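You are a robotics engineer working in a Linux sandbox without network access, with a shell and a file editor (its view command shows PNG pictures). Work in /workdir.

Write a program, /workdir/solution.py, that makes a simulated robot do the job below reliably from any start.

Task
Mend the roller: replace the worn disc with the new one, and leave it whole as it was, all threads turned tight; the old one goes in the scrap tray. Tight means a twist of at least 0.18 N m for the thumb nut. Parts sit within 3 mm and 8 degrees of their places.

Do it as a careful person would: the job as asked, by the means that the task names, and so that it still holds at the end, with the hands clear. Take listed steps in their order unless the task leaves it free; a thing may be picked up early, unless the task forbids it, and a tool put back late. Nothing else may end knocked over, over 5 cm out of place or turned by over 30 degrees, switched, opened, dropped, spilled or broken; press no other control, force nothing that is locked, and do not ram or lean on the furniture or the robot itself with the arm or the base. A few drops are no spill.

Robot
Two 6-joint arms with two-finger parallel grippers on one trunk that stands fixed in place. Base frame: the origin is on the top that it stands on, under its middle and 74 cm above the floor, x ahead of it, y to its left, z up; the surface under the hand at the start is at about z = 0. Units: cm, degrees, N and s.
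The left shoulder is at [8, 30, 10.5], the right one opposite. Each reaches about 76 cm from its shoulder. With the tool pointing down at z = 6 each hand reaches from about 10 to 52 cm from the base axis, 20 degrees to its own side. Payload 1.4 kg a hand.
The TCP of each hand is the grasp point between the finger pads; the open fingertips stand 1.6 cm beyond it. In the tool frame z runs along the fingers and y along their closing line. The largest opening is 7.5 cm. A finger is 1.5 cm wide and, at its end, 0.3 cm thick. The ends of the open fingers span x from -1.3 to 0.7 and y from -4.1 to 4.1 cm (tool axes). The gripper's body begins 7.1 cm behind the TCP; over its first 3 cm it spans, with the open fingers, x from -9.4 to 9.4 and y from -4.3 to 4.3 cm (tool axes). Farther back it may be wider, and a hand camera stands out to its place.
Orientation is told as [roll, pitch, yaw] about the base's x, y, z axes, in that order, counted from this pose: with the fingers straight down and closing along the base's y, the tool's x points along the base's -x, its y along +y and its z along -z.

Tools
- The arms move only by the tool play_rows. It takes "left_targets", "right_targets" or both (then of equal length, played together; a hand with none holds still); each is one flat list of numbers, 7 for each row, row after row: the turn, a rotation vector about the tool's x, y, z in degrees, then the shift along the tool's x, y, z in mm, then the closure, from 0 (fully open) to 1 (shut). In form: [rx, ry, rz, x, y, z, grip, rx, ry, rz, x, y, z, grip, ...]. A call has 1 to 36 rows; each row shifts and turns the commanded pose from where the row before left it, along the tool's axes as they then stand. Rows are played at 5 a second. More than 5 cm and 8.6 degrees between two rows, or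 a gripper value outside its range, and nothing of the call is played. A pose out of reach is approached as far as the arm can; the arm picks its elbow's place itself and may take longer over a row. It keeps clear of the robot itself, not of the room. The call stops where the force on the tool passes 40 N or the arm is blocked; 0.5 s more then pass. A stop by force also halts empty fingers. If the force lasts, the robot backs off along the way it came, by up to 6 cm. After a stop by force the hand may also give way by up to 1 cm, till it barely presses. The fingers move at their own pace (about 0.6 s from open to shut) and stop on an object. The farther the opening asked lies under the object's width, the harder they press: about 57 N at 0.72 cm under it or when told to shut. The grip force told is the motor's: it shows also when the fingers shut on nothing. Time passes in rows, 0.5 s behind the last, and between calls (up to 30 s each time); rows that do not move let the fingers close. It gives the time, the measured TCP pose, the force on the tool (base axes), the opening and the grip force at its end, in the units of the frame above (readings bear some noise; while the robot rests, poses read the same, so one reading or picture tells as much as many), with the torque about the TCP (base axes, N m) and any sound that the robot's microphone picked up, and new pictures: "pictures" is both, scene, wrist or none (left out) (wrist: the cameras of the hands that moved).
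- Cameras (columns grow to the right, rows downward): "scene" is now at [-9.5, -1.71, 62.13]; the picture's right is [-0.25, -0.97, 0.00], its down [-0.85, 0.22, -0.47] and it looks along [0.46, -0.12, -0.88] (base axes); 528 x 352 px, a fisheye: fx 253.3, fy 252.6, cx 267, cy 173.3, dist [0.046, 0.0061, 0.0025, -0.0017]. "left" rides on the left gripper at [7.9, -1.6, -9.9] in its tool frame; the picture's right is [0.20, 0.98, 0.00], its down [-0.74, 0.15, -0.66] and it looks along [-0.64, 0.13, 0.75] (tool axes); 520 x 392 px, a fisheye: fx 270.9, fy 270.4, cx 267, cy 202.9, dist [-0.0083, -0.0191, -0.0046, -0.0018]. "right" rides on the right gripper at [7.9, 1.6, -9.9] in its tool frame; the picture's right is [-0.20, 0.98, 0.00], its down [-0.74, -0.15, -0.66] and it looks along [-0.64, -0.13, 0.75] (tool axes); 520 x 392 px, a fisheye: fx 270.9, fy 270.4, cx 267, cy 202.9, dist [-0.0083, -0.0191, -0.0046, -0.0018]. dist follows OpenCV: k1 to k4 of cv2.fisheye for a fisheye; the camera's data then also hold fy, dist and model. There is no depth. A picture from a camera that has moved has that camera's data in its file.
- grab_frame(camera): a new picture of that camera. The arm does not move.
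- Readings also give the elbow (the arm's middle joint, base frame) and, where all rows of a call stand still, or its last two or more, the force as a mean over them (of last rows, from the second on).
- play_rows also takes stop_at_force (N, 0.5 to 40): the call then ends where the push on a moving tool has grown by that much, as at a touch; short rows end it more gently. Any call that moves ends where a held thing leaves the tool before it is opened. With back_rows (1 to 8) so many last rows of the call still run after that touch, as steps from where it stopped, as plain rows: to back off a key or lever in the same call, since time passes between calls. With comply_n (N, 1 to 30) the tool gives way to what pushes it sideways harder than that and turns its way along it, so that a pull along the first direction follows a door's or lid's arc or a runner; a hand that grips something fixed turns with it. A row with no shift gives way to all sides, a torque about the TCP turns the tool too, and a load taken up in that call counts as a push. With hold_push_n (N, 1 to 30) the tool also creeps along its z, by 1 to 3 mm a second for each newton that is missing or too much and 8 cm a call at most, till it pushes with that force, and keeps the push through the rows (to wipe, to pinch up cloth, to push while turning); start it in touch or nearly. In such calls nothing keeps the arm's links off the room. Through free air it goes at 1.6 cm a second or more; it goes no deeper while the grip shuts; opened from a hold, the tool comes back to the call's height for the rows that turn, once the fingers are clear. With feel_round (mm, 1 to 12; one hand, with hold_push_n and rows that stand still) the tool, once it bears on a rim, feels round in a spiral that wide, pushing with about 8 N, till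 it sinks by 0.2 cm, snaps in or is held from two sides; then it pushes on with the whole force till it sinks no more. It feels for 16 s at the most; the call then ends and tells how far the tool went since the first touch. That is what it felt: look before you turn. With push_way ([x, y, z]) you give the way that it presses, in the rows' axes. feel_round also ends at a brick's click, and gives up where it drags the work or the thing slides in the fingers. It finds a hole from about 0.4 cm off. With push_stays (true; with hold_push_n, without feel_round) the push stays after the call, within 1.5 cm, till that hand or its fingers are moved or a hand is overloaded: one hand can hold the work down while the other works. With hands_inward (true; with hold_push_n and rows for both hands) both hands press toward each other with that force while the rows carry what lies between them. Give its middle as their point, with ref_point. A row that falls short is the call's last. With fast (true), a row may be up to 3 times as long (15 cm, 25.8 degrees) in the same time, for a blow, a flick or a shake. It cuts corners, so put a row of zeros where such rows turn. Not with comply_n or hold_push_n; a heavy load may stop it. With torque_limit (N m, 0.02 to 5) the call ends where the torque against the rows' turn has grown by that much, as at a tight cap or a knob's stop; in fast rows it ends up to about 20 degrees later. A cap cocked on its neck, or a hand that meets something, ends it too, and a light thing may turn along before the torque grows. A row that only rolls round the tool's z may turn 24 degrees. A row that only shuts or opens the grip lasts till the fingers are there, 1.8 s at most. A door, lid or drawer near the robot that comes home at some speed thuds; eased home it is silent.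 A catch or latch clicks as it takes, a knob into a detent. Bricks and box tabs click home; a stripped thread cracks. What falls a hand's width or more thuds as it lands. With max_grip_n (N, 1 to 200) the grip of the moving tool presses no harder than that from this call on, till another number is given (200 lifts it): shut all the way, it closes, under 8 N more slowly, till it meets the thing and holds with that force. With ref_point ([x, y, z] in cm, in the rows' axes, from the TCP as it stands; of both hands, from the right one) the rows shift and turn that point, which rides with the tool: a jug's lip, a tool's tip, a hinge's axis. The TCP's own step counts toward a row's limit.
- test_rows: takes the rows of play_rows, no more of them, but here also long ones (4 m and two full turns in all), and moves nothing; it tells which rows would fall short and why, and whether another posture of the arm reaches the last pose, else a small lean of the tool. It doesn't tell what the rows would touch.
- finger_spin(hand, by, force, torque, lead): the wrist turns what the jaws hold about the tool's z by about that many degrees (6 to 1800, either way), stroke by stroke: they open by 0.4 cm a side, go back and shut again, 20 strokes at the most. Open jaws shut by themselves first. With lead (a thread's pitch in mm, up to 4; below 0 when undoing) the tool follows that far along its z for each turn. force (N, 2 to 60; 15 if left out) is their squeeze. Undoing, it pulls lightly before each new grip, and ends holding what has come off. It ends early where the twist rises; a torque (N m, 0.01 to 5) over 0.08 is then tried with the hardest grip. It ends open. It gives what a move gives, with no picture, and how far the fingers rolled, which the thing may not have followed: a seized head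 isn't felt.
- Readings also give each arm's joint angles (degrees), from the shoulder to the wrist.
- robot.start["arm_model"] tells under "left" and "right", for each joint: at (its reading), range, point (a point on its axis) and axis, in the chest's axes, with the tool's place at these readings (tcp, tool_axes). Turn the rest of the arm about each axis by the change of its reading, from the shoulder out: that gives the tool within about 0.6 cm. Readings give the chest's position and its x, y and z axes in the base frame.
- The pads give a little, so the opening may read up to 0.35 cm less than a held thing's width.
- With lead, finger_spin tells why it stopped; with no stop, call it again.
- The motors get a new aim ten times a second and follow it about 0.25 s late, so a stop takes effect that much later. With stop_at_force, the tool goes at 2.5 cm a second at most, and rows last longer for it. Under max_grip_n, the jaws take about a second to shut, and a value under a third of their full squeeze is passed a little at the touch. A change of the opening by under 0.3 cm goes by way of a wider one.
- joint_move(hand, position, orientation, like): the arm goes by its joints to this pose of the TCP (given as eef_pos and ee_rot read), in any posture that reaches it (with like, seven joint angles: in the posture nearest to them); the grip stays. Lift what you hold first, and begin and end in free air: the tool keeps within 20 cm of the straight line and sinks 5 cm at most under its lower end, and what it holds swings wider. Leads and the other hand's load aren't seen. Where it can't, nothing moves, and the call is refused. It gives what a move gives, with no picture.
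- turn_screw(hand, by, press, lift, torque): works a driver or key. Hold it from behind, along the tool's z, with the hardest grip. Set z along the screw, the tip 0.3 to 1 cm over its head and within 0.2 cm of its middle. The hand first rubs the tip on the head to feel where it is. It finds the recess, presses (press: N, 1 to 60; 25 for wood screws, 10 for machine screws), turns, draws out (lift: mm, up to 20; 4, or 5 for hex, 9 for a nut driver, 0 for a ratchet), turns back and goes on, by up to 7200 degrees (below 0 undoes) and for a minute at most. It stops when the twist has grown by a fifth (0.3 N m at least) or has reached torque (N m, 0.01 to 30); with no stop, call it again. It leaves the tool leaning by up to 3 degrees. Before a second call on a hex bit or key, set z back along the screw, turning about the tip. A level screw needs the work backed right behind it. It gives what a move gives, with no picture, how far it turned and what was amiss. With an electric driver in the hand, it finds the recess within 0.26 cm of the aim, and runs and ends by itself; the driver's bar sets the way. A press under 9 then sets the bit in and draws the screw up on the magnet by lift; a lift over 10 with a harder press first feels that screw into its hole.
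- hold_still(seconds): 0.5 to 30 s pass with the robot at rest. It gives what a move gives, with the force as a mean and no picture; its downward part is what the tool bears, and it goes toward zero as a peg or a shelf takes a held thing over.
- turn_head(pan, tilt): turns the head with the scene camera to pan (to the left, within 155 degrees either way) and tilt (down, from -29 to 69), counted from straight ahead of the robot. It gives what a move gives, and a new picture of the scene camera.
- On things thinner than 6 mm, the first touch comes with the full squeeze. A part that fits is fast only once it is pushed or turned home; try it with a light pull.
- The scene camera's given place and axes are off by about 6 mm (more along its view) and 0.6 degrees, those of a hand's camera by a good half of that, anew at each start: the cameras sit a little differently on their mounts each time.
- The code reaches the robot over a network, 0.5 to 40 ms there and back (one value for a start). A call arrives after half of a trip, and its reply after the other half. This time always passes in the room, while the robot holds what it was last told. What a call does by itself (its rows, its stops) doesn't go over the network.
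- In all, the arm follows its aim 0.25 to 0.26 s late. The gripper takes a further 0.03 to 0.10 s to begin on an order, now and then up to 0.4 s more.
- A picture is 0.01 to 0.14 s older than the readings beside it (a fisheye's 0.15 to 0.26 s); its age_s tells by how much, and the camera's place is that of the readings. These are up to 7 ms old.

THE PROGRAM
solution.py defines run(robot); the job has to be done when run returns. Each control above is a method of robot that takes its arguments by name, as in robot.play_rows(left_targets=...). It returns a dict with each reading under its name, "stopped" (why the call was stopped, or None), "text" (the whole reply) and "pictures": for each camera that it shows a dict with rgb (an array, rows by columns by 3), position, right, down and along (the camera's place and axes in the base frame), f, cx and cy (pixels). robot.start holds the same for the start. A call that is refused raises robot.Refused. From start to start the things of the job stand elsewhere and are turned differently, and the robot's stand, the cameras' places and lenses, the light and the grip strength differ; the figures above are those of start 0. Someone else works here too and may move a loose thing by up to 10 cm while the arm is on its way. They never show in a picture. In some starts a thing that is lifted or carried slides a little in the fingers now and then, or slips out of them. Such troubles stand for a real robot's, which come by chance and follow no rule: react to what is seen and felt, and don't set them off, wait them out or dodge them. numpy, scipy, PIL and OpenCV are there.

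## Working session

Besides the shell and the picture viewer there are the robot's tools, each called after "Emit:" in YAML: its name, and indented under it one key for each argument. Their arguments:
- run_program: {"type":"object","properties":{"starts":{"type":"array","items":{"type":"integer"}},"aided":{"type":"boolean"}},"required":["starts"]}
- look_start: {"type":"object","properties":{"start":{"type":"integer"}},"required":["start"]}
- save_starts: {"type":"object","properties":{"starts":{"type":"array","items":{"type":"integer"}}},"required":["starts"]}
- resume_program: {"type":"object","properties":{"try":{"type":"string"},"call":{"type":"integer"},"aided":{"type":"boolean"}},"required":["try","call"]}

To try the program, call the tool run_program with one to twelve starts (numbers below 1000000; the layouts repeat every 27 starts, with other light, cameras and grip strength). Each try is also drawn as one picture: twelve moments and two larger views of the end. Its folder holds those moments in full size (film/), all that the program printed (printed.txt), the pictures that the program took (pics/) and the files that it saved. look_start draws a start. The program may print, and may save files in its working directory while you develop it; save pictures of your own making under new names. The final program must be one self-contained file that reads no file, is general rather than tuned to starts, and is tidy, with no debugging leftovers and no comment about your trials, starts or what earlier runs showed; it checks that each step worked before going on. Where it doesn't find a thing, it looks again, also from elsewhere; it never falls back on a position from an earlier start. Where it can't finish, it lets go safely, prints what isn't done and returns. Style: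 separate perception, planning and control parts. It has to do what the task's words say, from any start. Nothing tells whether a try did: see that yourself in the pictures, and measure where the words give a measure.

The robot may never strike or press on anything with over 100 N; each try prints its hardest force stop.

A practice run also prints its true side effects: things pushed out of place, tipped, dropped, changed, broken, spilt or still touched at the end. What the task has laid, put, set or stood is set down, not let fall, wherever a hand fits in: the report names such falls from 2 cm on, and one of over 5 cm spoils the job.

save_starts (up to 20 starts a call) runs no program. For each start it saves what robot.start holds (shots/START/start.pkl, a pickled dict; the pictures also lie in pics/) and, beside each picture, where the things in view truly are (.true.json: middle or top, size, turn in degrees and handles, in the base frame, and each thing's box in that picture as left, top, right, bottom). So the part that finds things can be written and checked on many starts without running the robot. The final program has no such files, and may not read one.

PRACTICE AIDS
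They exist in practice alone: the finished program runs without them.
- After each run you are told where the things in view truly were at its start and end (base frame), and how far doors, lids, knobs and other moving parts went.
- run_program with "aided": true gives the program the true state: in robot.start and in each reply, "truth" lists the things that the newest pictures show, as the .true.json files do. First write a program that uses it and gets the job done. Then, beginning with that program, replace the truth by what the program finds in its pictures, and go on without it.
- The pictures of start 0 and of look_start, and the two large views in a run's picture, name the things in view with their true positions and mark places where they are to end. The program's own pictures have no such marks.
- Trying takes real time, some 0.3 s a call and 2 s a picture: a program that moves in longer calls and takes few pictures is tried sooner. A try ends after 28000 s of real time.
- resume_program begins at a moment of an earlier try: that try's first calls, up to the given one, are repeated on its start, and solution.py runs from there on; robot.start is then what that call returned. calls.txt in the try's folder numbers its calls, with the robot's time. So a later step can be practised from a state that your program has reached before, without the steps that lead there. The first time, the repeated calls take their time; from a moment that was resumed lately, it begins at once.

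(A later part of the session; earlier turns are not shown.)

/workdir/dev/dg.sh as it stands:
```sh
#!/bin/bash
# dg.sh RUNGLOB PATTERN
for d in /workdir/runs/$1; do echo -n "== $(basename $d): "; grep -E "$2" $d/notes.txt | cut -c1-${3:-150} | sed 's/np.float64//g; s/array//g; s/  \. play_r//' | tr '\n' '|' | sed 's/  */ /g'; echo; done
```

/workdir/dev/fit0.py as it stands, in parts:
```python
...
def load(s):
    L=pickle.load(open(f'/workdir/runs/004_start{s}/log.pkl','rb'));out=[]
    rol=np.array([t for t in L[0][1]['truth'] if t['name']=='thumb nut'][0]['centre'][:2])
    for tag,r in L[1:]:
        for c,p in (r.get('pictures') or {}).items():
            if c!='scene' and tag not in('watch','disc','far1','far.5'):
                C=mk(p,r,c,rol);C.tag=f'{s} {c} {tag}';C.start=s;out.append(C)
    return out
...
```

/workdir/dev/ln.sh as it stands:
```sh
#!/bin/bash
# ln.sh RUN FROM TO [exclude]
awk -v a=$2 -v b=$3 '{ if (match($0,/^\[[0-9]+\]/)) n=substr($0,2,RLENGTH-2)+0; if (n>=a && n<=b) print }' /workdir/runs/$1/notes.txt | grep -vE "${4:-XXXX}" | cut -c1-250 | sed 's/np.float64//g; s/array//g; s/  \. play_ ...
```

Emit:
run_program:
  starts: [0,1,2,4,5,6,7,8,9,10,11,19]
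  aided: true

```text
start 0: the program ran to its end; ended at 525 s after 376 calls; force stops 0; side effects: none; picture: runs/010_start0/film.png
truly, at the start (base frame, cm): disc middle [26.0, 3.0, 6.0], turned -90.0 degrees; disc middle [26.0, 3.0, 8.8], turned -90.0 degrees; disc middle [15.9, -19.4, 1.0], turned 29.0 degrees; end flange middle [26.0, 3.0, 13.1], turned -90.0 degrees; thumb nut middle [26.0, 3.0, 14.5], turned -90.0 degrees; worn disc middle [26.0, 3.0, 11.6], turned -90.0 degrees; roll scrap top [21.2, 24.8, 0.4], turned -111.0 degrees; scrap tray middle [21.2, 24.8, 1.8], turned -111.0 degrees; roller leaflet middle [47.8, 12.3, 13.3], turned -91.0 degrees
truly, at the end (base frame, cm): disc middle [26.0, 3.0, 6.0], turned -90.0 degrees; disc middle [26.0, 3.0, 8.8], turned -90.0 degrees; nylon spacer middle [26.0, 3.0, 10.2], turned -90.0 degrees; disc middle [26.0, 3.0, 11.6], turned -29.0 degrees; end flange middle [26.1, 3.0, 13.1], turned -59.0 degrees; thumb nut middle [26.0, 3.0, 14.5], turned -151.0 degrees; worn disc middle [21.6, 24.8, 1.4], turned -104.0 degrees; roll scrap top [21.2, 24.8, 0.4], turned -111.0 degrees; roller leaflet middle [47.8, 12.3, 13.3], turned -91.0 degrees; scrap tray middle [21.2, 24.8, 1.8], turned -111.0 degrees
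The roller is mended, its nut is tight, and the worn disc is in the scrap tray.

start 1: the program ran to its end; ended at 507 s after 365 calls; force stops 0; side effects: none; picture: runs/010_start1/film.png
truly, at the start (base frame, cm): disc middle [26.0, 8.0, 6.0], turned -90.0 degrees; nylon spacer middle [26.0, 8.0, 7.4], turned -90.0 degrees; disc middle [26.0, 8.0, 8.8], turned -90.0 degrees; nylon spacer middle [26.0, 8.0, 10.2], turned -90.0 degrees; disc middle [18.9, -4.1, 1.0], turned 155.0 degrees; end flange middle [26.0, 8.0, 13.1], turned -90.0 degrees; thumb nut middle [26.0, 8.0, 14.5], turned -90.0 degrees; worn disc middle [26.0, 8.0, 11.6], turned -90.0 degrees; roll scrap top [25.6, 27.2, 0.4], turned -73.0 degrees; scrap tray middle [25.6, 27.2, 1.8], turned -73.0 degrees; roller leaflet middle [47.7, 8.6, 13.3], turned -86.0 degrees
truly, at the end (base frame, cm): disc middle [26.0, 8.0, 6.0], turned -90.0 degrees; nylon spacer middle [26.0, 8.0, 7.4], turned -90.0 degrees; disc middle [26.0, 8.0, 8.8], turned -90.0 degrees; nylon spacer middle [26.0, 8.0, 10.2], turned -90.0 degrees; disc middle [26.0, 8.0, 11.6], turned 151.0 degrees; end flange middle [26.1, 8.0, 13.1], turned -78.0 degrees; thumb nut middle [26.0, 8.0, 14.5], turned 170.0 degrees; worn disc middle [26.0, 27.4, 1.4], turned -46.0 degrees; roll scrap top [25.6, 27.2, 0.4], turned -73.0 degrees; roller leaflet middle [47.7, 8.6, 13.3], turned -86.0 degrees; scrap tray middle [25.6, 27.2, 1.8], turned -73.0 degrees
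The roller is mended, its nut is tight, and the worn disc is in the scrap tray.

start 2: the program ran to its end; ended at 341 s after 262 calls; force stops 0; side effects: none; picture: runs/010_start2/film.png
truly, at the start (base frame, cm): disc middle [31.0, -2.0, 6.0], turned -90.0 degrees; disc middle [31.0, -2.0, 8.8], turned -90.0 degrees; disc middle [33.5, -19.4, 1.0], turned -134.0 degrees; end flange middle [31.0, -2.0, 13.1], turned -90.0 degrees; thumb nut middle [31.0, -2.0, 14.5], turned -90.0 degrees; worn disc middle [31.0, -2.0, 11.6], turned -90.0 degrees; roll scrap top [28.1, 21.7, 0.4], turned -71.0 degrees; scrap tray middle [28.1, 21.7, 1.8], turned -71.0 degrees; roller leaflet middle [50.5, -2.8, 13.3], turned -92.0 degrees
truly, at the end (base frame, cm): disc middle [31.0, -2.0, 6.0], turned -90.0 degrees; nylon spacer middle [31.0, -2.0, 7.4], turned -90.0 degrees; disc middle [31.0, -2.0, 8.8], turned -90.0 degrees; nylon spacer middle [31.0, -2.0, 10.2], turned -90.0 degrees; disc middle [31.0, -2.0, 11.6], turned -90.0 degrees; end flange middle [31.0, -2.0, 13.1], turned -91.0 degrees; thumb nut middle [20.1, -6.9, 0.9], turned -153.0 degrees; worn disc middle [28.0, 21.8, 1.4], turned -52.0 degrees; roll scrap top [28.1, 21.7, 0.4], turned -71.0 degrees; scrap tray middle [28.1, 21.7, 1.8], turned -71.0 degrees
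the fingers did not find the end flange on the shaft
the fingers did not find the end flange on the shaft
the fingers did not find the end flange on the shaft
the fingers did not find the end flange on the shaft
the fingers did not find the end flange on the shaft
Stopped: the end flange did not get to its place. Not done: fit the end flange; fit and tighten the thumb nut; move the hands clear

start 4: the program ran to its end; ended at 400 s after 284 calls; force stops 0; side effects: none; picture: runs/010_start4/film.png
truly, at the start (base frame, cm): disc middle [31.0, -7.0, 6.0], turned -90.0 degrees; nylon spacer middle [31.0, -7.0, 7.4], turned -90.0 degrees; disc middle [31.0, -7.0, 8.8], turned -90.0 degrees; disc middle [26.8, -21.1, 1.0], turned -1.0 degrees; end flange middle [31.0, -7.0, 13.1], turned -90.0 degrees; thumb nut middle [31.0, -7.0, 14.5], turned -90.0 degrees; worn disc middle [31.0, -7.0, 11.6], turned -90.0 degrees; roll scrap top [19.0, 4.1, 0.4], turned -56.0 degrees; roller leaflet middle [54.9, -6.9, 13.3], turned -89.0 degrees; scrap tray middle [19.0, 4.1, 1.8], turned -56.0 degrees
truly, at the end (base frame, cm): disc middle [31.0, -7.0, 6.0], turned -90.0 degrees; disc middle [31.0, -7.0, 8.8], turned -90.0 degrees; nylon spacer middle [31.0, -7.0, 10.2], turned -90.0 degrees; disc middle [31.0, -7.0, 11.6], turned 31.0 degrees; end flange middle [31.0, -7.0, 13.1], turned -121.0 degrees; thumb nut middle [31.5, 7.5, 0.9], turned -156.0 degrees; worn disc middle [19.1, 4.2, 1.4], turned -72.0 degrees; roll scrap top [19.0, 4.1, 0.4], turned -56.0 degrees; scrap tray middle [19.0, 4.1, 1.8], turned -56.0 degrees
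Stopped: the thumb nut could not be picked up. Not done: fit and tighten the thumb nut; move the hands clear

start 5: the program ran to its end; ended at 534 s after 381 calls; force stops 0; side effects: none; picture: runs/010_start5/film.png
truly, at the start (base frame, cm): disc middle [21.0, -2.0, 6.0], turned -90.0 degrees; disc middle [21.0, -2.0, 8.8], turned -90.0 degrees; disc middle [23.7, -17.7, 1.0], turned 155.0 degrees; end flange middle [21.0, -2.0, 13.1], turned -90.0 degrees; thumb nut middle [21.0, -2.0, 14.5], turned -90.0 degrees; worn disc middle [21.0, -2.0, 11.6], turned -90.0 degrees; roll scrap top [17.0, 12.1, 0.4], turned -69.0 degrees; roller leaflet middle [42.7, -3.2, 13.3], turned -88.0 degrees; scrap tray middle [17.0, 12.1, 1.8], turned -69.0 degrees
truly, at the end (base frame, cm): disc middle [21.0, -2.0, 6.0], turned -90.0 degrees; nylon spacer middle [21.0, -2.0, 7.4], turned -90.0 degrees; disc middle [21.0, -2.0, 8.8], turned -90.0 degrees; nylon spacer middle [21.0, -2.0, 10.2], turned -90.0 degrees; disc middle [21.0, -2.0, 11.6], turned -149.0 degrees; end flange middle [21.0, -2.0, 13.1], turned -89.0 degrees; thumb nut middle [21.0, -2.0, 14.5], turned -170.0 degrees; worn disc middle [17.4, 12.1, 1.4], turned -29.0 degrees; roll scrap top [17.0, 12.1, 0.4], turned -69.0 degrees; scrap tray middle [17.0, 12.1, 1.8], turned -69.0 degrees; roller leaflet middle [42.7, -3.2, 13.3], turned -88.0 degrees
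the fingers did not find the end flange on the shaft
the fingers did not find the end flange on the shaft
the fingers did not find the end flange on the shaft
The roller is mended, its nut is tight, and the worn disc is in the scrap tray.

start 6: the program ran to its end; ended at 547 s after 393 calls; force stops 0; side effects: none; picture: runs/010_start6/film.png
truly, at the start (base frame, cm): disc middle [31.0, 8.0, 6.0], turned -90.0 degrees; nylon spacer middle [31.0, 8.0, 7.4], turned -90.0 degrees; disc middle [31.0, 8.0, 8.8], turned -90.0 degrees; disc middle [29.6, -7.9, 1.0], turned -132.0 degrees; end flange middle [31.0, 8.0, 13.1], turned -90.0 degrees; thumb nut middle [31.0, 8.0, 14.5], turned -90.0 degrees; worn disc middle [31.0, 8.0, 11.6], turned -90.0 degrees; roll scrap top [23.0, 32.4, 0.4], turned -84.0 degrees; scrap tray middle [23.0, 32.4, 1.8], turned -84.0 degrees; roller leaflet middle [54.6, 6.7, 13.3], turned -95.0 degrees
truly, at the end (base frame, cm): disc middle [31.0, 8.0, 6.0], turned -90.0 degrees; nylon spacer middle [31.0, 8.0, 7.4], turned -90.0 degrees; disc middle [31.0, 8.0, 8.8], turned -90.0 degrees; nylon spacer middle [31.0, 8.0, 10.2], turned -90.0 degrees; disc middle [31.0, 8.0, 11.6], turned -150.0 degrees; end flange middle [31.0, 8.0, 13.1], turned -87.0 degrees; thumb nut middle [31.0, 8.0, 14.5], turned -179.0 degrees; worn disc middle [23.4, 32.2, 1.4], turned -72.0 degrees; roll scrap top [23.0, 32.4, 0.4], turned -84.0 degrees; roller leaflet middle [54.6, 6.7, 13.3], turned -95.0 degrees; scrap tray middle [23.0, 32.4, 1.8], turned -84.0 degrees
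the fingers did not find the end flange on the shaft
The roller is mended, its nut is tight, and the worn disc is in the scrap tray.

start 7: the program ran to its end; ended at 508 s after 352 calls; force stops 0; side effects: none; picture: runs/010_start7/film.png
truly, at the start (base frame, cm): disc middle [26.0, -7.0, 6.0], turned -90.0 degrees; disc middle [26.0, -7.0, 8.8], turned -90.0 degrees; disc middle [25.2, -19.1, 1.0], turned -52.0 degrees; end flange middle [26.0, -7.0, 13.1], turned -90.0 degrees; thumb nut middle [26.0, -7.0, 14.5], turned -90.0 degrees; worn disc middle [26.0, -7.0, 11.6], turned -90.0 degrees; roll scrap top [19.1, 7.0, 0.4], turned -58.0 degrees; roller leaflet middle [47.6, -13.7, 13.3], turned -83.0 degrees; scrap tray middle [19.1, 7.0, 1.8], turned -58.0 degrees
truly, at the end (base frame, cm): disc middle [26.0, -7.0, 6.0], turned -90.0 degrees; nylon spacer middle [26.0, -7.0, 7.4], turned -89.0 degrees; disc middle [26.0, -7.0, 8.8], turned -87.0 degrees; nylon spacer middle [26.0, -7.1, 10.2], turned -86.0 degrees; disc middle [26.0, -7.0, 11.6], turned -29.0 degrees; end flange middle [26.0, -7.0, 13.1], turned -120.0 degrees; thumb nut middle [26.0, -7.0, 14.5], turned 176.0 degrees; worn disc middle [19.0, 7.2, 1.4], turned -79.0 degrees; roll scrap top [19.1, 7.0, 0.4], turned -58.0 degrees; scrap tray middle [19.1, 7.0, 1.8], turned -58.0 degrees; roller leaflet middle [47.6, -13.7, 13.3], turned -83.0 degrees
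The roller is mended, its nut is tight, and the worn disc is in the scrap tray.

start 8: the program ran to its end; ended at 535 s after 366 calls; force stops 0; side effects: none; picture: runs/010_start8/film.png
truly, at the start (base frame, cm): disc middle [21.0, 3.0, 6.0], turned -90.0 degrees; disc middle [21.0, 3.0, 8.8], turned -90.0 degrees; disc middle [26.0, -13.7, 1.0], turned 114.0 degrees; end flange middle [21.0, 3.0, 13.1], turned -90.0 degrees; thumb nut middle [21.0, 3.0, 14.5], turned -90.0 degrees; worn disc middle [21.0, 3.0, 11.6], turned -90.0 degrees; roll scrap top [26.0, 29.7, 0.4], turned -88.0 degrees; scrap tray middle [26.0, 29.7, 1.8], turned -88.0 degrees; roller leaflet middle [42.8, -3.4, 13.3], turned -90.0 degrees
truly, at the end (base frame, cm): disc middle [21.0, 3.0, 6.0], turned -90.0 degrees; disc middle [21.0, 3.0, 8.8], turned -90.0 degrees; nylon spacer middle [21.0, 3.0, 10.2], turned -90.0 degrees; disc middle [21.0, 3.0, 11.6], turned 150.0 degrees; end flange middle [21.1, 3.0, 13.1], turned -62.0 degrees; thumb nut middle [21.0, 3.0, 14.5], turned -149.0 degrees; worn disc middle [26.2, 29.9, 1.4], turned -37.0 degrees; roll scrap top [26.1, 29.7, 0.4], turned -88.0 degrees; roller leaflet middle [42.8, -3.4, 13.3], turned -90.0 degrees; scrap tray middle [26.1, 29.7, 1.8], turned -88.0 degrees
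The roller is mended, its nut is tight, and the worn disc is in the scrap tray.

start 9: the program ran to its end; ended at 522 s after 357 calls; force stops 0; side effects: none; picture: runs/010_start9/film.png
truly, at the start (base frame, cm): disc middle [21.0, -2.0, 6.0], turned -90.0 degrees; disc middle [21.0, -2.0, 8.8], turned -90.0 degrees; disc middle [29.3, -19.7, 1.0], turned -137.0 degrees; end flange middle [21.0, -2.0, 13.1], turned -90.0 degrees; thumb nut middle [21.0, -2.0, 14.5], turned -90.0 degrees; worn disc middle [21.0, -2.0, 11.6], turned -90.0 degrees; roll scrap top [26.0, 18.8, 0.4], turned -101.0 degrees; scrap tray middle [26.0, 18.8, 1.8], turned -101.0 degrees; roller leaflet middle [46.0, -3.5, 13.3], turned -88.0 degrees
truly, at the end (base frame, cm): disc middle [21.0, -2.0, 6.0], turned -90.0 degrees; disc middle [21.0, -2.0, 8.8], turned -90.0 degrees; disc middle [21.0, -2.0, 11.6], turned -90.0 degrees; end flange middle [21.0, -1.9, 13.1], turned -100.0 degrees; thumb nut middle [21.0, -2.0, 14.5], turned 179.0 degrees; worn disc middle [26.3, 18.8, 1.4], turned -50.0 degrees; roll scrap top [26.0, 18.8, 0.4], turned -101.0 degrees; scrap tray middle [26.0, 18.8, 1.8], turned -101.0 degrees
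Stopped: the thumb nut was not found. Not done: fit and tighten the thumb nut; move the hands clear

start 10: the program ran to its end; ended at 430 s after 323 calls; force stops 0; side effects: none; picture: runs/010_start10/film.png
truly, at the start (base frame, cm): disc middle [31.0, 8.0, 6.0], turned -90.0 degrees; disc middle [31.0, 8.0, 8.8], turned -90.0 degrees; disc middle [27.4, -6.1, 1.0], turned 108.0 degrees; end flange middle [31.0, 8.0, 13.1], turned -90.0 degrees; thumb nut middle [31.0, 8.0, 14.5], turned -90.0 degrees; worn disc middle [31.0, 8.0, 11.6], turned -90.0 degrees; roll scrap top [29.5, 34.3, 0.4], turned -66.0 degrees; scrap tray middle [29.5, 34.3, 1.8], turned -66.0 degrees; roller leaflet middle [53.0, 13.9, 13.3], turned -85.0 degrees
truly, at the end (base frame, cm): disc middle [31.0, 8.0, 6.0], turned -90.0 degrees; nylon spacer middle [31.0, 8.0, 7.4], turned -90.0 degrees; disc middle [31.0, 8.0, 8.8], turned -90.0 degrees; nylon spacer middle [31.0, 8.0, 10.2], turned -90.0 degrees; disc middle [31.0, 8.0, 11.6], turned 90.0 degrees; end flange middle [22.1, -1.6, 0.5], turned 99.0 degrees; thumb nut middle [18.3, 10.7, 0.9], turned 170.0 degrees; worn disc middle [29.5, 34.5, 1.4], turned -31.0 degrees; roll scrap top [29.5, 34.3, 0.4], turned -66.0 degrees; scrap tray middle [29.5, 34.3, 1.8], turned -66.0 degrees; roller leaflet middle [53.0, 13.9, 13.3], turned -85.0 degrees
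Stopped: the end flange did not get to its place. Not done: fit the end flange; fit and tighten the thumb nut; move the hands clear

start 11: the program ran to its end; ended at 492 s after 351 calls; force stops 0; side effects: none; picture: runs/010_start11/film.png
truly, at the start (base frame, cm): disc middle [26.0, 3.0, 6.0], turned -90.0 degrees; disc middle [26.0, 3.0, 8.8], turned -90.0 degrees; disc middle [28.6, -14.1, 1.0], turned -131.0 degrees; end flange middle [26.0, 3.0, 13.1], turned -90.0 degrees; thumb nut middle [26.0, 3.0, 14.5], turned -90.0 degrees; worn disc middle [26.0, 3.0, 11.6], turned -90.0 degrees; roll scrap top [28.2, 29.9, 0.4], turned -63.0 degrees; scrap tray middle [28.2, 29.9, 1.8], turned -63.0 degrees; roller leaflet middle [49.5, -10.7, 13.3], turned -97.0 degrees
truly, at the end (base frame, cm): disc middle [26.0, 3.0, 6.0], turned -90.0 degrees; disc middle [26.0, 3.0, 8.8], turned -90.0 degrees; nylon spacer middle [26.0, 3.0, 10.2], turned -90.0 degrees; disc middle [26.0, 3.0, 11.6], turned -90.0 degrees; end flange middle [26.0, 3.1, 13.1], turned -71.0 degrees; thumb nut middle [26.0, 3.0, 14.5], turned -165.0 degrees; worn disc middle [28.5, 30.2, 1.4], turned -38.0 degrees; roll scrap top [28.2, 29.9, 0.4], turned -63.0 degrees; roller leaflet middle [49.5, -10.7, 13.3], turned -97.0 degrees; scrap tray middle [28.2, 29.9, 1.8], turned -63.0 degrees
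The roller is mended, its nut is tight, and the worn disc is in the scrap tray.

start 19: the program ran to its end; ended at 519 s after 362 calls; force stops 0; side effects: none; picture: runs/010_start19/film.png
truly, at the start (base frame, cm): disc middle [26.0, -2.0, 6.0], turned -90.0 degrees; disc middle [26.0, -2.0, 8.8], turned -90.0 degrees; disc middle [34.0, 5.5, 1.0], turned 37.0 degrees; end flange middle [26.0, -2.0, 13.1], turned -90.0 degrees; thumb nut middle [26.0, -2.0, 14.5], turned -90.0 degrees; worn disc middle [26.0, -2.0, 11.6], turned -90.0 degrees; roll scrap top [24.4, 21.1, 0.4], turned -102.0 degrees; scrap tray middle [24.4, 21.1, 1.8], turned -102.0 degrees; roller leaflet middle [51.3, -10.2, 13.3], turned -93.0 degrees
truly, at the end (base frame, cm): disc middle [26.0, -2.0, 6.0], turned -90.0 degrees; disc middle [26.0, -2.0, 8.8], turned -90.0 degrees; nylon spacer middle [26.0, -2.0, 10.2], turned -90.0 degrees; disc middle [26.0, -2.0, 11.6], turned 90.0 degrees; end flange middle [26.0, -2.0, 13.1], turned -120.0 degrees; thumb nut middle [26.0, -2.0, 14.5], turned -166.0 degrees; worn disc middle [24.8, 21.3, 1.4], turned -66.0 degrees; roll scrap top [24.4, 21.1, 0.4], turned -102.0 degrees; scrap tray middle [24.4, 21.1, 1.8], turned -102.0 degrees; roller leaflet middle [51.3, -10.2, 13.3], turned -93.0 degrees
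The roller is mended, its nut is tight, and the worn disc is in the scrap tray.
```

```bash
cd /workdir; for s in 2 5 6 10; do dev/dg.sh 010_start$s "fit end flange" ; done; dev/dg.sh "010_start[49]" "fit thumb|blob thumb"; python3 - <<'E'
import glob,re
for d in sorted(glob.glob('/workdir/runs/010_*')):
    t=open(d+'/notes.txt').read()
    print(d[-7:],[x for x in re.findall(r'\] tighten \S+ (\S+)',t)],'undo',' '.join('%s@%.0f'%(a,float(b)) for a,b in re.findall(r'\] undo \S+ (\S+) (\S+)',t)[:14]))
E
```

```text
== 010_start2: [184] fit end flange 107 0.84 0.70 [18.1 -0.08 0.04 -0.04 0.02 21.66] [ 0.09 -0.13 0.04] |[186] fit end flange 123 0.79 0.77 [18.1 -0.09 0.02 0.05 0.01 21.66] [-0. -0.01 -0.02] |[188] fit end flange 145 0.86 0.78 [18.08 -0.1 0.05 -0.06 0.03 21.66] [-0.02 -0.01 0.03] |[193] fit end flange 86 0.89 0.48 [31.19 -2.63 16.43 0.27 0.14 0.98] [0.05 0.01 0.09] |[211] fit end flange 38 1.00 0.45 [31.19 -2.79 11.58 0.45 0.25 0.56] [ 0.03 -0.05 -1.02] |[220] fit end flange 35 1.00 0.46 [31.18 -2.77 11.57 0.27 0.12 0.56] [ 0.01 -0.03 -1.03] |[231] fit end flange 34 1.00 0.46 [31.18 -2.76 11.57 0.25 0.12 0.56] [ 0.01 -0.02 -1.03] |[241] fit end flange 34 1.00 0.46 [31.18 -2.77 11.59 0.31 0.17 0.56] [ 0.02 -0.03 -1. ] |[250] fit end flange 34 1.00 0.50 [31.18 -2.77 11.58 0.29 0.12 0.56] [ 0.01 -0.03 -1.02] |[259] fit end flange 34 1.00 0.45 [31.18 -2.77 11.58 0.33 0.18 0.56] [ 0.02 -0.03 -1.02] |
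== 010_start5: [184] fit end flange 102 0.79 0.81 [ 24.13 -38.59 -0.13 -0.26 -0.02 -57.57] [ 0.04 -0.55 -0.13] |[186] fit end flange 117 0.72 0.75 [ 24.12 -38.47 -0.12 -0.48 -0.13 -57.57] [-0.01 0.12 0.01] |[188] fit end flange 128 0.73 0.73 [ 24.15 -38.42 -0.09 -0.87 -0.33 -57.57] [0.03 0.05 0.02] |[193] fit end flange 67 0.71 0.38 [20.25 -1.76 16.16 0.09 0.33 -0.18] [ 0.04 -0.05 0.01] |[213] fit end flange 38 1.00 0.35 [20.29 -1.43 11.67 0.1 -0.04 0.21] [-0. -0.01 -0.93] |[222] fit end flange 36 1.00 0.38 [20.33 -1.45 11.61 0.36 0.35 0.21] [ 0.04 -0.03 -0.99] |[231] fit end flange 35 1.00 0.38 [20.33 -1.45 11.6 0.38 0.37 0.21] [ 0.04 -0.03 -1. ] |[240] fit end flange 43 0.80 0.41 [20.32 -1.44 12.64 0.19 0.27 0.21] [ 0.03 -0.02 0.04] |
== 010_start6: [183] fit end flange 121 0.92 0.46 [22.07 -1.87 0.08 -0.14 0.15 8.45] [-0.03 0.33 0.08] |[185] fit end flange 0 0.00 -0.27 [22.07 -1.88 0.08 -0.14 0.15 8.45] [ 0. -0.01 0.01] |[189] fit end flange 14 1.00 0.43 [29.87 -2.74 -0.06 -0.01 0. 0. ] [-0.13 0.01 -0.06] |[192] fit end flange 118 0.86 0.70 [29.7 -2.84 0.01 0.15 0.08 0. ] [-0.17 -0.1 0.06] |[194] fit end flange 116 0.73 0.67 [29.71 -2.82 -0.01 0.17 0.18 0. ] [ 0.01 0.02 -0.01] |[196] fit end flange 117 0.76 0.62 [29.68 -2.86 0.01 0.23 0.27 0. ] [-0.03 -0.04 0.01] |[202] fit end flange 99 0.88 0.59 [30.84 7.69 16.36 -0.28 0.27 -2.25] [0. 0.04 0.05] |[221] fit end flange 41 1.00 0.54 [30.99 7.71 11.67 0.07 -0.08 0.32] [-0.01 -0. -0.93] |[232] fit end flange 49 0.94 0.51 [30.99 7.72 12.55 -0.13 -0.23 0.32] [-0.01 0. -0.05] |
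== 010_start10: [186] fit end flange 115 0.90 0.49 [20.17 0.25 0.06 -0.02 0.33 6.8 ] [0.01 0.34 0.06] |[188] fit end flange 144 0.94 0.49 [20.2 0.23 0.03 -0.14 0.28 6.8 ] [ 0.03 -0.02 -0.03] |[190] fit end flange 159 0.96 0.46 [20.19 0.24 0.04 -0.17 0.37 6.8 ] [-0.01 0.01 0.01] |[196] fit end flange 84 0.88 0.15 [31.11 7.62 16.47 -0.03 -0.03 29.87] [ 0.07 -0.05 0.16] |[196] fit end flange 83 0.87 0.15 [31.13 7.62 16.46 -0.17 -0.21 29.87] [ 0.09 -0.06 0.15] |[209] fit end flange 116 0.92 0.47 [22.24 -2.07 0.04 0.09 0.28 38.47] [0.17 0.11 0.04] |[211] fit end flange 135 0.86 0.49 [22.25 -2.06 0.02 0.02 0.34 38.47] [ 0.02 0. -0.02] |[213] fit end flange 148 0.89 0.45 [22.24 -2.05 0.06 0.17 0.32 38.47] [-0.01 0.02 0.03] |[219] fit end flange 87 0.91 0.15 [31.09 7.39 16.59 -0.01 0.32 59.93] [ 0.06 -0.04 0.11] |[219] fit end flange 89 0.92 0.15 [31.11 7.37 16.57 -0.14 0.57 59.93] [ 0.08 -0.06 0.1 ] |[232] fit end flange 116 0.91 0.48 [22.1 -1.95 0.04 0.1 0.14 68.75] [0.14 0.21 0.04] |[234] fit end flange 146 0.95 0.48 [22.12 -1.96 0.04 0.24 0.37 68.75] [ 0.02 -0.01 -0. ] |[236] fit end flange 158 0.95 0.46 [22.13 -1.96 0.04 0.18 0.37 68.75] [ 0. -0. -0.] |[242] fit end flange 84 0.86 0.17 [31.17 7.37 16.49 0.18 -0.05 90.35] [ 0.06 -0.05 0.09] |[242] fit end flange 84 0.86 0.17 [31.2 7.35 16.46 -0.05 -0.05 90.35] [ 0.09 -0.06 0.06] |[255] fit end flange 113 0.90 0.49 [22.3 -2.06 0.03 0.22 0.05 99.02] [0.26 0.16 0.03] |[257] fit end flange 140 0.90 0.50 [22.31 -2.05 0.03 0.29 0.06 99.02] [0.01 0.01 0. ] |[259] fit end flange 148 0.89 0.46 [22.31 -2.06 0.03 0.38 0.05 99.02] [-0. -0. -0.] |[265] fit end flange 85 0.89 0.17 [ 31.06 7.48 16.41 0.21 0.16 120.52] [ 0.07 -0.04 0.11] |[265] fit end flange 86 0.91 0.17 [ 31.09 7.46 16.39 0.21 0.32 120.52] [ 0.1 -0.05 0.09] |[277] fit end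 flange 119 0.94 0.48 [ 22.3 -2.08 0.03 0.19 0.02 129.29] [0.12 0.08 0.03] |[279] fit end flange 134 0.86 0.48 [ 22.31 -2.08 0.03 0.36 0.02 129.29] [ 0.01 -0. 0. ] |[281] fit end flange 150 0.91 0.45 [ 22.31 -2.09 0.03 0.35 -0.03 129.29] [ 0. -0.01 0. ] |[287] fit end flange 89 0.91 0.16 [ 31.33 7.47 16.54 0.29 0.38 150.72] [ 0.06 -0.02 0.11] |[287] fit end flange 90 0.92 0.16 [ 31.34 7.47 16.54 0.25 0.5 150.72] [ 0.07 -0.02 0.11] |[300] fit end flange 118 0.94 0.47 [ 22.14 -2.02 0.02 0.13 -0.17 159.12] [0.24 0.17 0.02] |[302] fit end flange 147 0.94 0.49 [ 22.16 -2.02 0.03 0.27 -0.25 159.12] [0.02 0. 0. ] |[304] fit end flange 150 0.91 0.45 [ 22.15 -2.01 0.04 0.35 -0.29 159.12] [-0.01 0. 0.01] |[310] fit end flange 88 0.95 0.18 [ 30.85 7.66 16.53 0.32 -0.13 -179.03] [ 0.06 -0.05 0.11] |[310] fit end flange 85 0.91 0.18 [ 30.88 7.65 16.5 0.46 0.02 -179.03] [ 0.09 -0.06 0.08] |
== 010_start4: [220] fit thumb nut 83 0.97 1.00 [31.72 8.01 -0.1 -0.1 0.07 51.39] [-0.28 -0.06 -0.1 ] |[222] fit thumb nut 93 0.99 0.73 [31.67 8.06 -0.04 -0.23 0.16 51.39] [-0.05 0.05 0.06] |[224] fit thumb nut 56 0.62 0.15 [31.69 8.14 -0.01 -0.31 0.09 51.39] [0.02 0.08 0.03] |[224] blob thumb nut 0.77 [31.25 9. 0. ]|[224] fit thumb nut 56 0.62 0.15 [31.69 8.15 -0.02 0.02 -0.14 -0. ] [ 0.44 -0.85 -0.02] |[224] blob thumb nut 0.33 [30. 12.25 0. ]|[224] fit thumb nut 20 0.16 0.76 [30.25 12.23 0.21 0. 0.01 -0. ] [ 0.25 -0.02 0.21] |[224] blob thumb nut 0.31 [25.25 11. 0. ]|[224] fit thumb nut 0 0.00 0.34 [25.25 11. 0. 0. 0. 0. ] [0. 0. 0.] |[224] blob thumb nut 0.29 [23.25 14. 0. ]|[228] blob thumb nut 0.88 [32. 7.75 0. ]|[228] fit thumb nut 19 1.00 1.00 [32.02 7.82 -0.08 0. 0.01 0. ] [ 0.02 0.07 -0.08] |[231] fit thumb nut 81 0.95 1.00 [31.92 8.11 -0. -0.2 -0.02 -0. ] [-0.11 0.29 0.08] |[233] fit thumb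 nut 88 0.96 0.68 [31.81 8.15 -0.02 -0.28 -0.04 0. ] [-0.11 0.05 -0.01] |[235] fit thumb nut 56 0.67 0.16 [31.83 8.18 0.03 -0.31 -0.12 0. ] [0.03 0.03 0.05] |[235] blob thumb nut 0.77 [31.5 8.75 0. ]|[235] fit thumb nut 55 0.65 0.16 [31.84 8.18 0.02 -0.03 -0.06 0. ] [ 0.34 -0.57 0.02] |[235] blob thumb nut 0.41 [30.25 12. 0. ]|[235] fit thumb nut 19 0.15 0.76 [30.49 12.04 0.2 0.03 -0.01 0. ] [0.24 0.04 0.2 ] |[235] blob thumb nut 0.33 [26.25 7.75 0. ]|[235] fit thumb nut 18 0.20 0.08 [25.76 7.36 0.49 0. 0.01 -0. ] [-0.49 -0.39 0.49] |[235] blob thumb nut 0.30 [25.25 11.25 0. ]|[239] blob thumb nut 0.88 [32. 7.75 0. ]|[239] fit thumb nut 19 1.00 1.00 [32.02 7.82 -0.08 0. 0.01 0. ] [ 0.02 0.07 -0.08] |[242] fit thumb nut 86 0.99 1.00 [31.81 8.03 -0.05 -0.22 -0.01 -0. ] [-0.21 0.22 0.02] |[244] fit thumb nut 90 0.96 0.67 [31.86 8.18 -0.02 -0.41 -0.05 0. ] [0.05 0.14 0.03] |[246] fit thumb nut 52 0.63 0.08 [31.86 8.2 -0. -0.38 -0.2 -0. ] [-0.01 0.02 0.02] |[246] blob thumb nut 0.77 [31.5 8.75 0. ]|[246] fit thumb nut 50 0.61 0.08 [31.85 8.22 -0. 0.03 -0.13 -0. ] [ 0.35 -0.53 -0. ] |[246] blob thumb nut 0.50 [30.25 12. 0. ]|[246] fit thumb nut 19 0.16 0.76 [30.61 11.97 0.13 0.03 0.05 0. ] [ 0.36 -0.03 0.13] |[246] blob thumb nut 0.29 [25.25 11.75 0. ]|[250] blob thumb nut 0.88 [32. 7.75 0. ]|[250] fit thumb nut 19 1.00 1.00 [32.03 7.82 -0.08 -0. 0.01 0. ] [ 0.03 0.07 -0.08] |[253] fit thumb nut 85 0.99 1.00 [31.79 8.03 -0.04 -0.23 0.01 -0. ] [-0.23 0.21 0.05] |[255] fit thumb nut 89 0.96 0.70 [31.77 8.08 -0.01 -0.42 -0.09 0. ] [-0.03 0.05 0.02] |[257] fit thumb nut 53 0.63 0.18 [31.75 8.15 0.05 -0.42 -0.19 0. ] [-0.02 0.07 0.06] |[257] blob thumb nut 0.76 [31.5 8.75 0. ]|[257] fit thumb nut 53 0.63 0.19 [31.74 8.16 0.05 0.01 -0.09 -0. ] [ 0.24 -0.59 0.05] |[257] blob thumb nut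 0.39 [30.25 12. 0. ]|[257] fit thumb nut 21 0.17 0.74 [30.49 11.89 0.19 0.03 0.05 0. ] [ 0.24 -0.11 0.19] |[257] blob thumb nut 0.30 [26. 9.75 0. ]|[261] blob thumb nut 0.88 [32. 7.75 0. ]|[261] fit thumb nut 19 1.00 1.00 [32.02 7.82 -0.08 0. 0.01 0. ] [ 0.02 0.07 -0.08] |[264] fit thumb nut 88 1.00 1.00 [31.8 8. -0.06 -0.14 0.04 -0. ] [-0.22 0.19 0.01] |[266] fit thumb nut 89 0.95 0.69 [31.84 8.21 -0.01 -0.29 -0.03 -0. ] [0.04 0.21 0.05] |[268] fit thumb nut 54 0.66 0.18 [31.82 8.18 0.02 -0.31 -0.01 -0. ] [-0.02 -0.03 0.04] |[268] blob thumb nut 0.77 [31.5 9. 0. ]|[268] fit thumb nut 54 0.64 0.18 [31.82 8.19 0.03 -0.04 0.05 -0. ] [ 0.32 -0.81 0.03] |[268] blob thumb nut 0.32 [30.25 12.25 0. ]|[268] fit thumb nut 25 0.20 0.70 [30.58 12.17 0.23 -0.01 0.05 -0. ] [ 0.33 -0.08 0.23] |[268] blob thumb nut 0.31 [25.75 10.25 0. ]|[268] fit thumb nut 4 0.03 0.35 [25.82 10.28 -0.04 0. 0. 0. ] [ 0.07 0.03 -0.04] |[268] blob thumb nut 0.29 [23.5 13.75 0. ]|[272] blob thumb nut 0.88 [32. 7.75 0. ]|[272] fit thumb nut 19 1.00 1.00 [32.02 7.82 -0.08 0. 0.01 0. ] [ 0.02 0.07 -0.08] |[275] fit thumb nut 85 1.00 1.00 [31.82 8. -0.06 -0.22 -0.07 0. ] [-0.2 0.18 0.01] |[277] fit thumb nut 88 0.93 0.66 [31.81 8.15 -0.01 -0.3 -0.12 0. ] [-0.01 0.15 0.05] |[279] fit thumb nut 53 0.62 0.17 [31.82 8.24 0.02 -0.27 -0.23 0. ] [0.01 0.09 0.03] |[279] blob thumb nut 0.76 [31.5 9. 0. ]|[279] fit thumb nut 50 0.60 0.18 [31.82 8.25 0.01 0.04 -0.07 -0. ] [ 0.32 -0.75 0.01] |[279] blob thumb nut 0.36 [30.25 12.25 0. ]|[279] fit thumb nut 22 0.17 0.75 [30.44 12.24 0.21 0.02 -0.03 -0. ] [ 0.19 -0.01 0.21] |[279] blob thumb nut 0.31 [25.5 11. 0. ]|[279] fit thumb nut 3 0.02 0.32 [25.41 10.88 0.17 -0. -0.01 -0. ] [-0.09 -0.12 0.17] |[279] blob thumb nut 0.29 [26.25 7.5 0. ]|
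== 010_start9: [222] fit thumb nut 82 0.99 1.00 [ 20.1 -16.54 -0.06 0.02 -0.04 79.67] [-0.02 -0.41 -0.06] |[224] fit thumb nut 96 0.99 1.00 [ 20.06 -16.56 0. -0.08 -0.03 79.67] [-0.05 -0.02 0.06] |[226] fit thumb nut 105 0.98 1.00 [ 20.06 -16.55 0.03 -0.03 -0.14 79.67] [0. 0.01 0.02] |[231] fit thumb nut 43 1.00 1.00 [19.65 -1.96 16.25 0.12 0.07 79.12] [ 0.03 0.02 -0.01] |[329] fit thumb nut 48 0.51 1.00 [19.89 -1.73 13.5 0.08 0.07 0.45] [ 0.03 -0.01 -0.1 ] |[329] fit thumb nut 12 0.14 0.57 [19.87 -1.72 14.34 -0.01 0.07 0.45] [ 0.02 -0. -0.01] |[331] blob thumb nut 0.40 [57.5 25. 0. ]|[331] fit thumb nut 7 0.47 0.52 [57.73 24.9 0.09 0. 0.01 0. ] [ 0.23 -0.1 0.09] |[331] blob thumb nut 0.31 [51. 19. 0.]|[331] fit thumb nut 7 0.64 0.37 [50.95 18.59 -0.09 0.01 0. 0. ] [-0.05 -0.41 -0.09] |[331] blob thumb nut 0.30 [ 2.25 38.25 0. ]|[331] fit thumb nut 6 0.67 0.91 [ 2.47 37.89 -0.09 0. 0. -0. ] [ 0.22 -0.36 -0.09] |[331] blob thumb nut 0.24 [57.5 40. 0. ]|[332] blob thumb nut 0.45 [57.75 26.5 0. ]|[332] fit thumb nut 7 0.44 0.63 [57.6 26.21 -0.13 0.01 0. 0. ] [-0.15 -0.29 -0.13] |[332] blob thumb nut 0.38 [ 2.25 38.75 0. ]|[332] fit thumb nut 7 0.70 0.94 [ 2.59 38.5 -0.06 -0. 0. -0. ] [ 0.34 -0.25 -0.06] |[332] blob thumb nut 0.33 [51.5 20.25 0. ]|[332] fit thumb nut 6 0.50 0.33 [51.58 19.77 -0.05 0.01 0.01 0. ] [ 0.08 -0.48 -0.05] |[332] blob thumb nut 0.33 [57.75 49.75 0. ]|[332] fit thumb nut 3 0.20 0.31 [58. 49.75 0.12 -0. 0.01 -0. ] [0.25 0. 0.12] |[333] blob thumb nut 0.53 [57.25 23.5 0. ]|[333] fit thumb nut 6 0.40 0.67 [57.38 23.37 0.04 0. 0. 0. ] [ 0.13 -0.13 0.04] |[333] blob thumb nut 0.36 [51. 18. 0.]|[333] fit thumb nut 7 0.78 0.50 [51.09 17.52 -0.02 0.01 0.01 0. ] [ 0.09 -0.48 -0.02] |[333] blob thumb nut 0.30 [57.25 28.25 0. ]|[333] fit thumb nut 7 0.47 0.48 [57.56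 28.3 0.15 -0. 0.01 -0. ] [0.31 0.05 0.15] |[333] blob thumb nut 0.27 [57.25 35.75 0. ]|[335] blob thumb nut 0.48 [57.25 15.25 0. ]|[335] fit thumb nut 4 0.15 0.46 [57.58 15.33 0.25 -0. 0.01 0. ] [0.33 0.08 0.25] |[335] blob thumb nut 0.40 [57. 18.75 0. ]|[335] fit thumb nut 4 0.14 0.42 [57.48 19.03 0.34 -0.01 0.02 -0. ] [0.48 0.28 0.34] |[335] blob thumb nut 0.37 [57.25 25.75 0. ]|[335] fit thumb nut 4 0.14 0.35 [57.59 25.88 0.27 -0. 0.01 -0. ] [0.34 0.13 0.27] |[335] blob thumb nut 0.35 [57.25 34. 0. ]|[335] fit thumb nut 4 0.16 0.20 [57.59 34.05 0.28 0. 0.01 0. ] [0.34 0.05 0.28] |[337] blob thumb nut 0.47 [ 28.25 -40. 0. ]|[337] fit thumb nut 4 0.67 0.74 [ 29.12 -39.92 0.17 -0. 0.02 -0. ] [0.87 0.08 0.17] |[337] blob thumb nut 0.44 [ 34.75 -37.75 0. ]|[337] fit thumb nut 1 0.14 0.88 [ 34.09 -37.93 -0.09 0. -0.01 0. ] [-0.66 -0.18 -0.09] |[337] blob thumb nut 0.39 [56.75 31.5 0. ]|[337] fit thumb nut 3 0.14 0.18 [57.2 31.27 0.34 0.01 0.02 0. ] [ 0.45 -0.23 0.34] |[337] blob thumb nut 0.35 [56.75 39.25 0. ]|[337] fit thumb nut 4 0.15 0.20 [57.23 39.47 0.47 -0. 0.02 -0. ] [0.48 0.22 0.47] |[339] blob thumb nut 0.48 [56.5 18. 0. ]|[339] fit thumb nut 6 0.23 0.40 [56.79 17.9 0.27 -0.01 0.01 -0. ] [ 0.29 -0.1 0.27] |[339] blob thumb nut 0.45 [56. 24. 0.]|[339] fit thumb nut 4 0.21 0.31 [56.45 23.98 0.41 0. 0.02 -0. ] [ 0.45 -0.02 0.41] |[339] blob thumb nut 0.17 [17.5 19. 0. ]|[341] blob thumb nut 0.63 [57.25 17.25 0. ]|[341] fit thumb nut 11 0.46 0.46 [57.77 17.45 0.32 -0.02 0.02 -0. ] [0.52 0.2 0.32] |[341] blob thumb nut 0.55 [57. 30.5 0. ]|[341] fit thumb nut 6 0.25 0.32 [57.64 30.6 0.42 0. 0.02 -0. ] [0.64 0.1 0.42] |[341] blob thumb nut 0.41 [57. 39.5 0. ]|[341] fit thumb nut 6 0.19 0.23 [57.6 39.62 0.42 -0.01 0.02 -0. ] [0.6 0.12 0.42] |[341] blob thumb nut 0.33 [56.75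 47.5 0. ]|[341] fit thumb nut 5 0.17 0.08 [57.49 47.56 0.49 -0. 0.02 -0. ] [0.74 0.06 0.49] |[343] blob thumb nut 0.47 [56.75 9. 0. ]|[343] fit thumb nut 11 0.39 0.57 [57.04 8.72 0.36 -0.01 0.01 -0. ] [ 0.29 -0.28 0.36] |[343] blob thumb nut 0.43 [49.5 12.25 0. ]|[343] fit thumb nut 5 0.14 0.67 [49.56 12.41 -0.03 -0.01 0. -0. ] [ 0.06 0.16 -0.03] |[343] blob thumb nut 0.42 [56.25 27. 0. ]|[343] fit thumb nut 5 0.23 0.30 [56.8 27.03 0.38 -0. 0.02 -0. ] [0.55 0.03 0.38] |[343] blob thumb nut 0.40 [56.5 43. 0. ]|[343] fit thumb nut 4 0.16 0.19 [57.01 42.8 0.32 0.01 0.02 0. ] [ 0.51 -0.2 0.32] |[346] blob thumb nut 0.12 [27.75 9.5 0. ]|[348] blob thumb nut 0.57 [34.5 29.5 0. ]|[348] fit thumb nut 3 0.75 0.99 [33.82 29.73 -0.07 -0. -0.01 -0. ] [-0.68 0.23 -0.07] |[348] blob thumb nut 0.56 [28. 31.75 0. ]|[348] fit thumb nut 5 0.56 0.99 [28.84 31.78 0.29 0.01 0.02 0. ] [0.84 0.03 0.29] |[348] blob thumb nut 0.44 [29.25 35. 0. ]|[348] fit thumb nut 6 0.55 0.77 [29.72 34.58 -0.33 -0. -0. -0. ] [ 0.47 -0.42 -0.33] |[348] blob thumb nut 0.19 [ 57.25 -38.25 0. ]|[350] blob thumb nut 0.37 [20.25 10. 0. ]|[350] fit thumb nut 5 0.17 0.29 [20.27 10.05 0.04 -0. -0. -0. ] [0.02 0.05 0.04] |[350] blob thumb nut 0.28 [ 2.5 20.25 0. ]|[352] blob thumb nut 0.33 [24.75 9. 0. ]|[352] fit thumb nut 10 0.26 0.27 [24.98 9.1 0.07 0. 0. 0. ] [0.23 0.1 0.07] |[352] blob thumb nut 0.26 [ 57.25 -40.75 0. ]|[354] blob thumb nut 0.49 [ 43.25 -15.75 0. ]|[354] fit thumb nut 12 0.30 0.65 [ 42.77 -15.55 -0.01 0. 0.01 -0. ] [-0.48 0.2 -0.01] |[354] blob thumb nut 0.34 [ 56. -20.25 0. ]|[354] fit thumb nut 6 0.19 0.05 [ 56.59 -20.03 0.44 -0. 0.02 -0. ] [0.59 0.22 0.44] |[354] blob thumb nut 0.29 [ 56. -28.75 0. ]|
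_start0 ['0.31', '0.52'] undo -0.06@0 -0.15@0 -0.26@1 -0.33@1 -0.47@1 -0.57@1 -0.67@1 -0.70@2 -0.77@2 -0.78@3 -0.83@3 -0.85@4 -0.88@5 -0.86@6
_start1 ['0.20', '0.32', '0.62'] undo -0.13@0 -0.26@0 -0.27@0 -0.49@1 -0.58@1 -0.70@1 -0.61@2 -0.60@2 -0.71@2 -0.83@3 -0.91@3 -0.87@4 -0.84@5 -0.95@6
start10 [] undo 
start11 ['0.17', '0.35', '0.56'] undo -0.13@0 -0.16@0 -0.27@0 -0.31@1 -0.32@1 -0.27@3 -0.26@3 -0.41@4 -0.45@4 -0.49@4 -0.61@5 -0.59@6 -0.60@6 -0.68@7
start19 ['0.08', '0.22', '0.31', '0.42', '0.48', '0.64'] undo -0.10@0 -0.17@0 -0.34@0 -0.39@1 -0.50@1 -0.56@1 -0.65@1 -0.71@2 -0.76@2 -0.81@3 -0.81@4 -0.78@4 -0.75@5 -0.80@6
_start2 [] undo 
_start4 [] undo 
_start5 ['0.18', '0.42', '0.51'] undo -0.11@0 -0.16@0 -0.24@0 -0.42@0 -0.45@0 -0.49@1 -0.65@1 -0.66@2 -0.74@2 -0.81@2 -0.91@3 -0.97@3 -1.02@4 -0.95@5
_start6 ['0.26', '0.47', '0.57'] undo -0.05@1 -0.16@1 -0.40@1 -0.49@1 -0.50@2 -0.52@2 -0.48@3 -0.40@4 -0.38@5 -0.32@6 -0.32@7 -0.27@8 -0.28@8 -0.42@9
_start7 ['0.24', '0.44', '0.59'] undo -0.01@0 -0.12@0 -0.21@0 -0.36@0 -0.51@1 -0.52@1 -0.78@1 -0.79@1 -0.88@2 -0.90@2 -0.91@3 -0.98@4 -0.94@4 -0.93@5
_start8 ['0.09', '0.36', '0.43', '0.69'] undo -0.01@0 -0.11@0 -0.24@0 -0.38@1 -0.47@1 -0.55@1 -0.71@1 -0.72@2 -0.79@2 -0.89@2 -0.88@3 -0.90@4 -0.89@5 -0.90@5
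_start9 ['0.33', '0.50', '0.67'] undo 
```

```bash
cd /workdir; for s in 0 1 5 6 11; do grep -E "TRUTH thumb|UNDO" runs/010_start$s/notes.txt | tail -3 | tr '\n' ' '| sed 's/  */ /g'; grep "undo" runs/010_start$s/notes.txt | tail -6 | awk '{printf "%s@%s ", $4,$5}'; echo; done; dev/ln.sh 010_start0 28 42 "register|route"; ls runs/010_start0; python3 - <<'E'
import pickle
L=pickle.load(open('/workdir/runs/010_start0/log.pkl','rb'))
r=[l[2] for l in L if l[2].get('pictures')][-1]
print([t for t in r['truth'] if 'nut' in t['name'] or 'centre' not in t]); print(r.keys())
E
```

```text
[320] TRUTH thumb nut [26.0, 3.0, 14.6] 21.00 0 [340] TRUTH thumb nut [26.0, 3.0, 14.5] -155.00 0 [348] UNDO TEST -0.80@6.74 -0.83@7.31 -0.82@8.51 -0.77@9.30 -0.76@9.98 -0.78@10.87 
[310] TRUTH thumb nut [26.0, 8.0, 14.6] -26.00 0 [328] TRUTH thumb nut [26.0, 8.0, 14.5] 161.00 0 [337] UNDO TEST -0.84@6.72 -0.74@7.26 -0.80@7.86 -0.83@8.90 -0.76@9.55 -0.78@10.54 
[320] TRUTH thumb nut [21.0, -2.0, 14.6] -8.00 0 [339] TRUTH thumb nut [21.0, -2.0, 14.5] -179.00 0 [350] UNDO TEST -0.98@5.56 -0.93@6.36 -0.94@7.46 -0.91@8.56 -0.87@9.46 -0.87@10.43 
[335] TRUTH thumb nut [31.0, 8.0, 14.6] -14.00 0 [353] TRUTH thumb nut [31.0, 8.0, 14.5] 179.00 0 [362] UNDO TEST -0.37@9.29 -0.53@9.79 -0.55@10.67 -0.54@11.21 -0.60@11.81 -0.62@12.41 
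[294] TRUTH thumb nut [26.0, 3.0, 14.6] -3.00 0 [313] TRUTH thumb nut [26.0, 3.0, 14.5] -168.00 0 [321] UNDO TEST -0.68@7.31 -0.74@7.91 -0.75@8.51 -0.82@9.01 -0.84@9.63 -0.85@10.13 
[28] l t43 [25.31, 1.72, 19.03] [-1.6, -19.3, -52.1] F [-0.7, 1.7, -1.4] T [-0.03, 0.02, -0.01] w 5.41 0.10
[29] l t43 [25.32, 1.72, 19.03] [-1.6, -19.4, -52.1] F [-0.44, 1.01, -0.81] T [-0.02, 0.03, 0.0] w 5.41 0.00
[30] l t45 [25.43, 1.62, 16.48] [-1.7, -18.4, -52.0] F [0.9, -0.6, 0.6] T [0.04, 0.01, 0.05] w 5.41 0.00
[31] l t46 [25.56, 1.68, 16.16] [3.0, -17.7, -120.9] F [-1.5, 1.9, -1.8] T [-0.02, -0.01, 0.01] w 5.41 0.00
[32] l t47 [25.59, 1.67, 16.22] [3.0, -17.7, -120.9] F [-1.0, 0.74, -0.63] T [0.02, 0.0, 0.03] w 5.41 0.10
[33] l t48 [25.65, 1.63, 16.22] [3.0, -17.6, -120.9] F [-0.1, 0.2, -0.4] T [0.01, 0.01, 0.04] w 5.41 0.20
[34] l t49 [25.62, 1.62, 16.18] [3.0, -17.8, -120.9] F [-0.79, 0.08, 0.28] T [0.05, -0.01, 0.02] w 3.26 56.90
[35] l t53 [25.27, 1.37, 16.25] [-3.3, -13.7, 17.3] F [-2.8, 6.0, -8.0] T [-0.98, -0.21, -0.08] w 3.26 56.90
[35] rise 0 0.14
[36] l t54 [25.32, 1.32, 16.3] [-4.2, -13.9, 17.8] F [0.2, -0.4, 1.1] T [-0.01, -0.01, -0.03] w 5.44 0.10
[37] l t56 [25.67, 1.62, 16.34] [3.3, -17.9, -120.6] F [-1.4, -0.4, -1.7] T [-0.02, -0.02, 0.05] w 5.44 0.00
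[38] l t58 [25.64, 1.64, 16.32] [3.1, -18.0, -121.0] F [-0.53, 0.32, -0.2] T [-0.03, -0.06, 0.0] w 3.33 56.80
[39] l t60 [25.26, 1.41, 16.38] [-3.5, -13.7, 17.3] F [-1.5, 5.9, -7.2] T [-1.0, -0.28, -0.09] w 3.33 56.90
[39] rise 1 0.12
[40] l t61 [25.19, 1.24, 16.24] [-3.8, -14.3, 17.4] F [0.9, -0.3, -0.5] T [0.03, 0.04, -0.02] w 5.44 0.00
[41] l t63 [25.57, 1.6, 16.37] [3.2, -17.9, -120.8] F [-1.7, 1.7, -1.0] T [-0.02, 0.03, 0.02] w 5.44 0.00
[42] l t64 [25.61, 1.63, 16.38] [3.0, -18.0, -121.0] F [-0.05, -0.41, 0.4] T [0.27, 0.22, 0.01] w 3.26 56.70
calls.txt
cams.pkl
ck_1_call26.pkl
ck_2_call110.pkl
ck_3_call126.pkl
ck_4_call144.pkl
ck_5_call183.pkl
ck_6_call216.pkl
ck_7_call347.pkl
ck_8_call348.pkl
film
film.png
log.pkl
notes.txt
pics
printed.txt
solution.py
[{'name': 'thumb nut', 'centre': [26.0, 3.0, 14.5], 'size': [3.3, 3.3, 1.8], 'yaw': -155.0, 'tilt': 0, 'foot_top_z': [13.6, 15.4]}, {'name': 'roll scrap', 'top': [21.2, 24.8, 0.4], 'size': [14.4, 11.4], 'yaw': -111.0}]
dict_keys(['stopped', 'text', 'time', 'left_eef_pos', 'left_ee_rot', 'left_ft_force', 'left_mean force', 'left_wrist_torque', 'left_width', 'left_grasp_force', 'left_joint angles', 'left_elbow', 'right_eef_pos', 'right_ee_rot', 'right_ft_force', 'right_mean force', 'right_wrist_torque', 'right_width', 'right_grasp_force', 'right_joint angles', 'right_elbow', "left joints allow a turn about the tool's z of", 'chest position', 'chest axes', 'head pan, tilt', 'truth', 'pictures'])
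```

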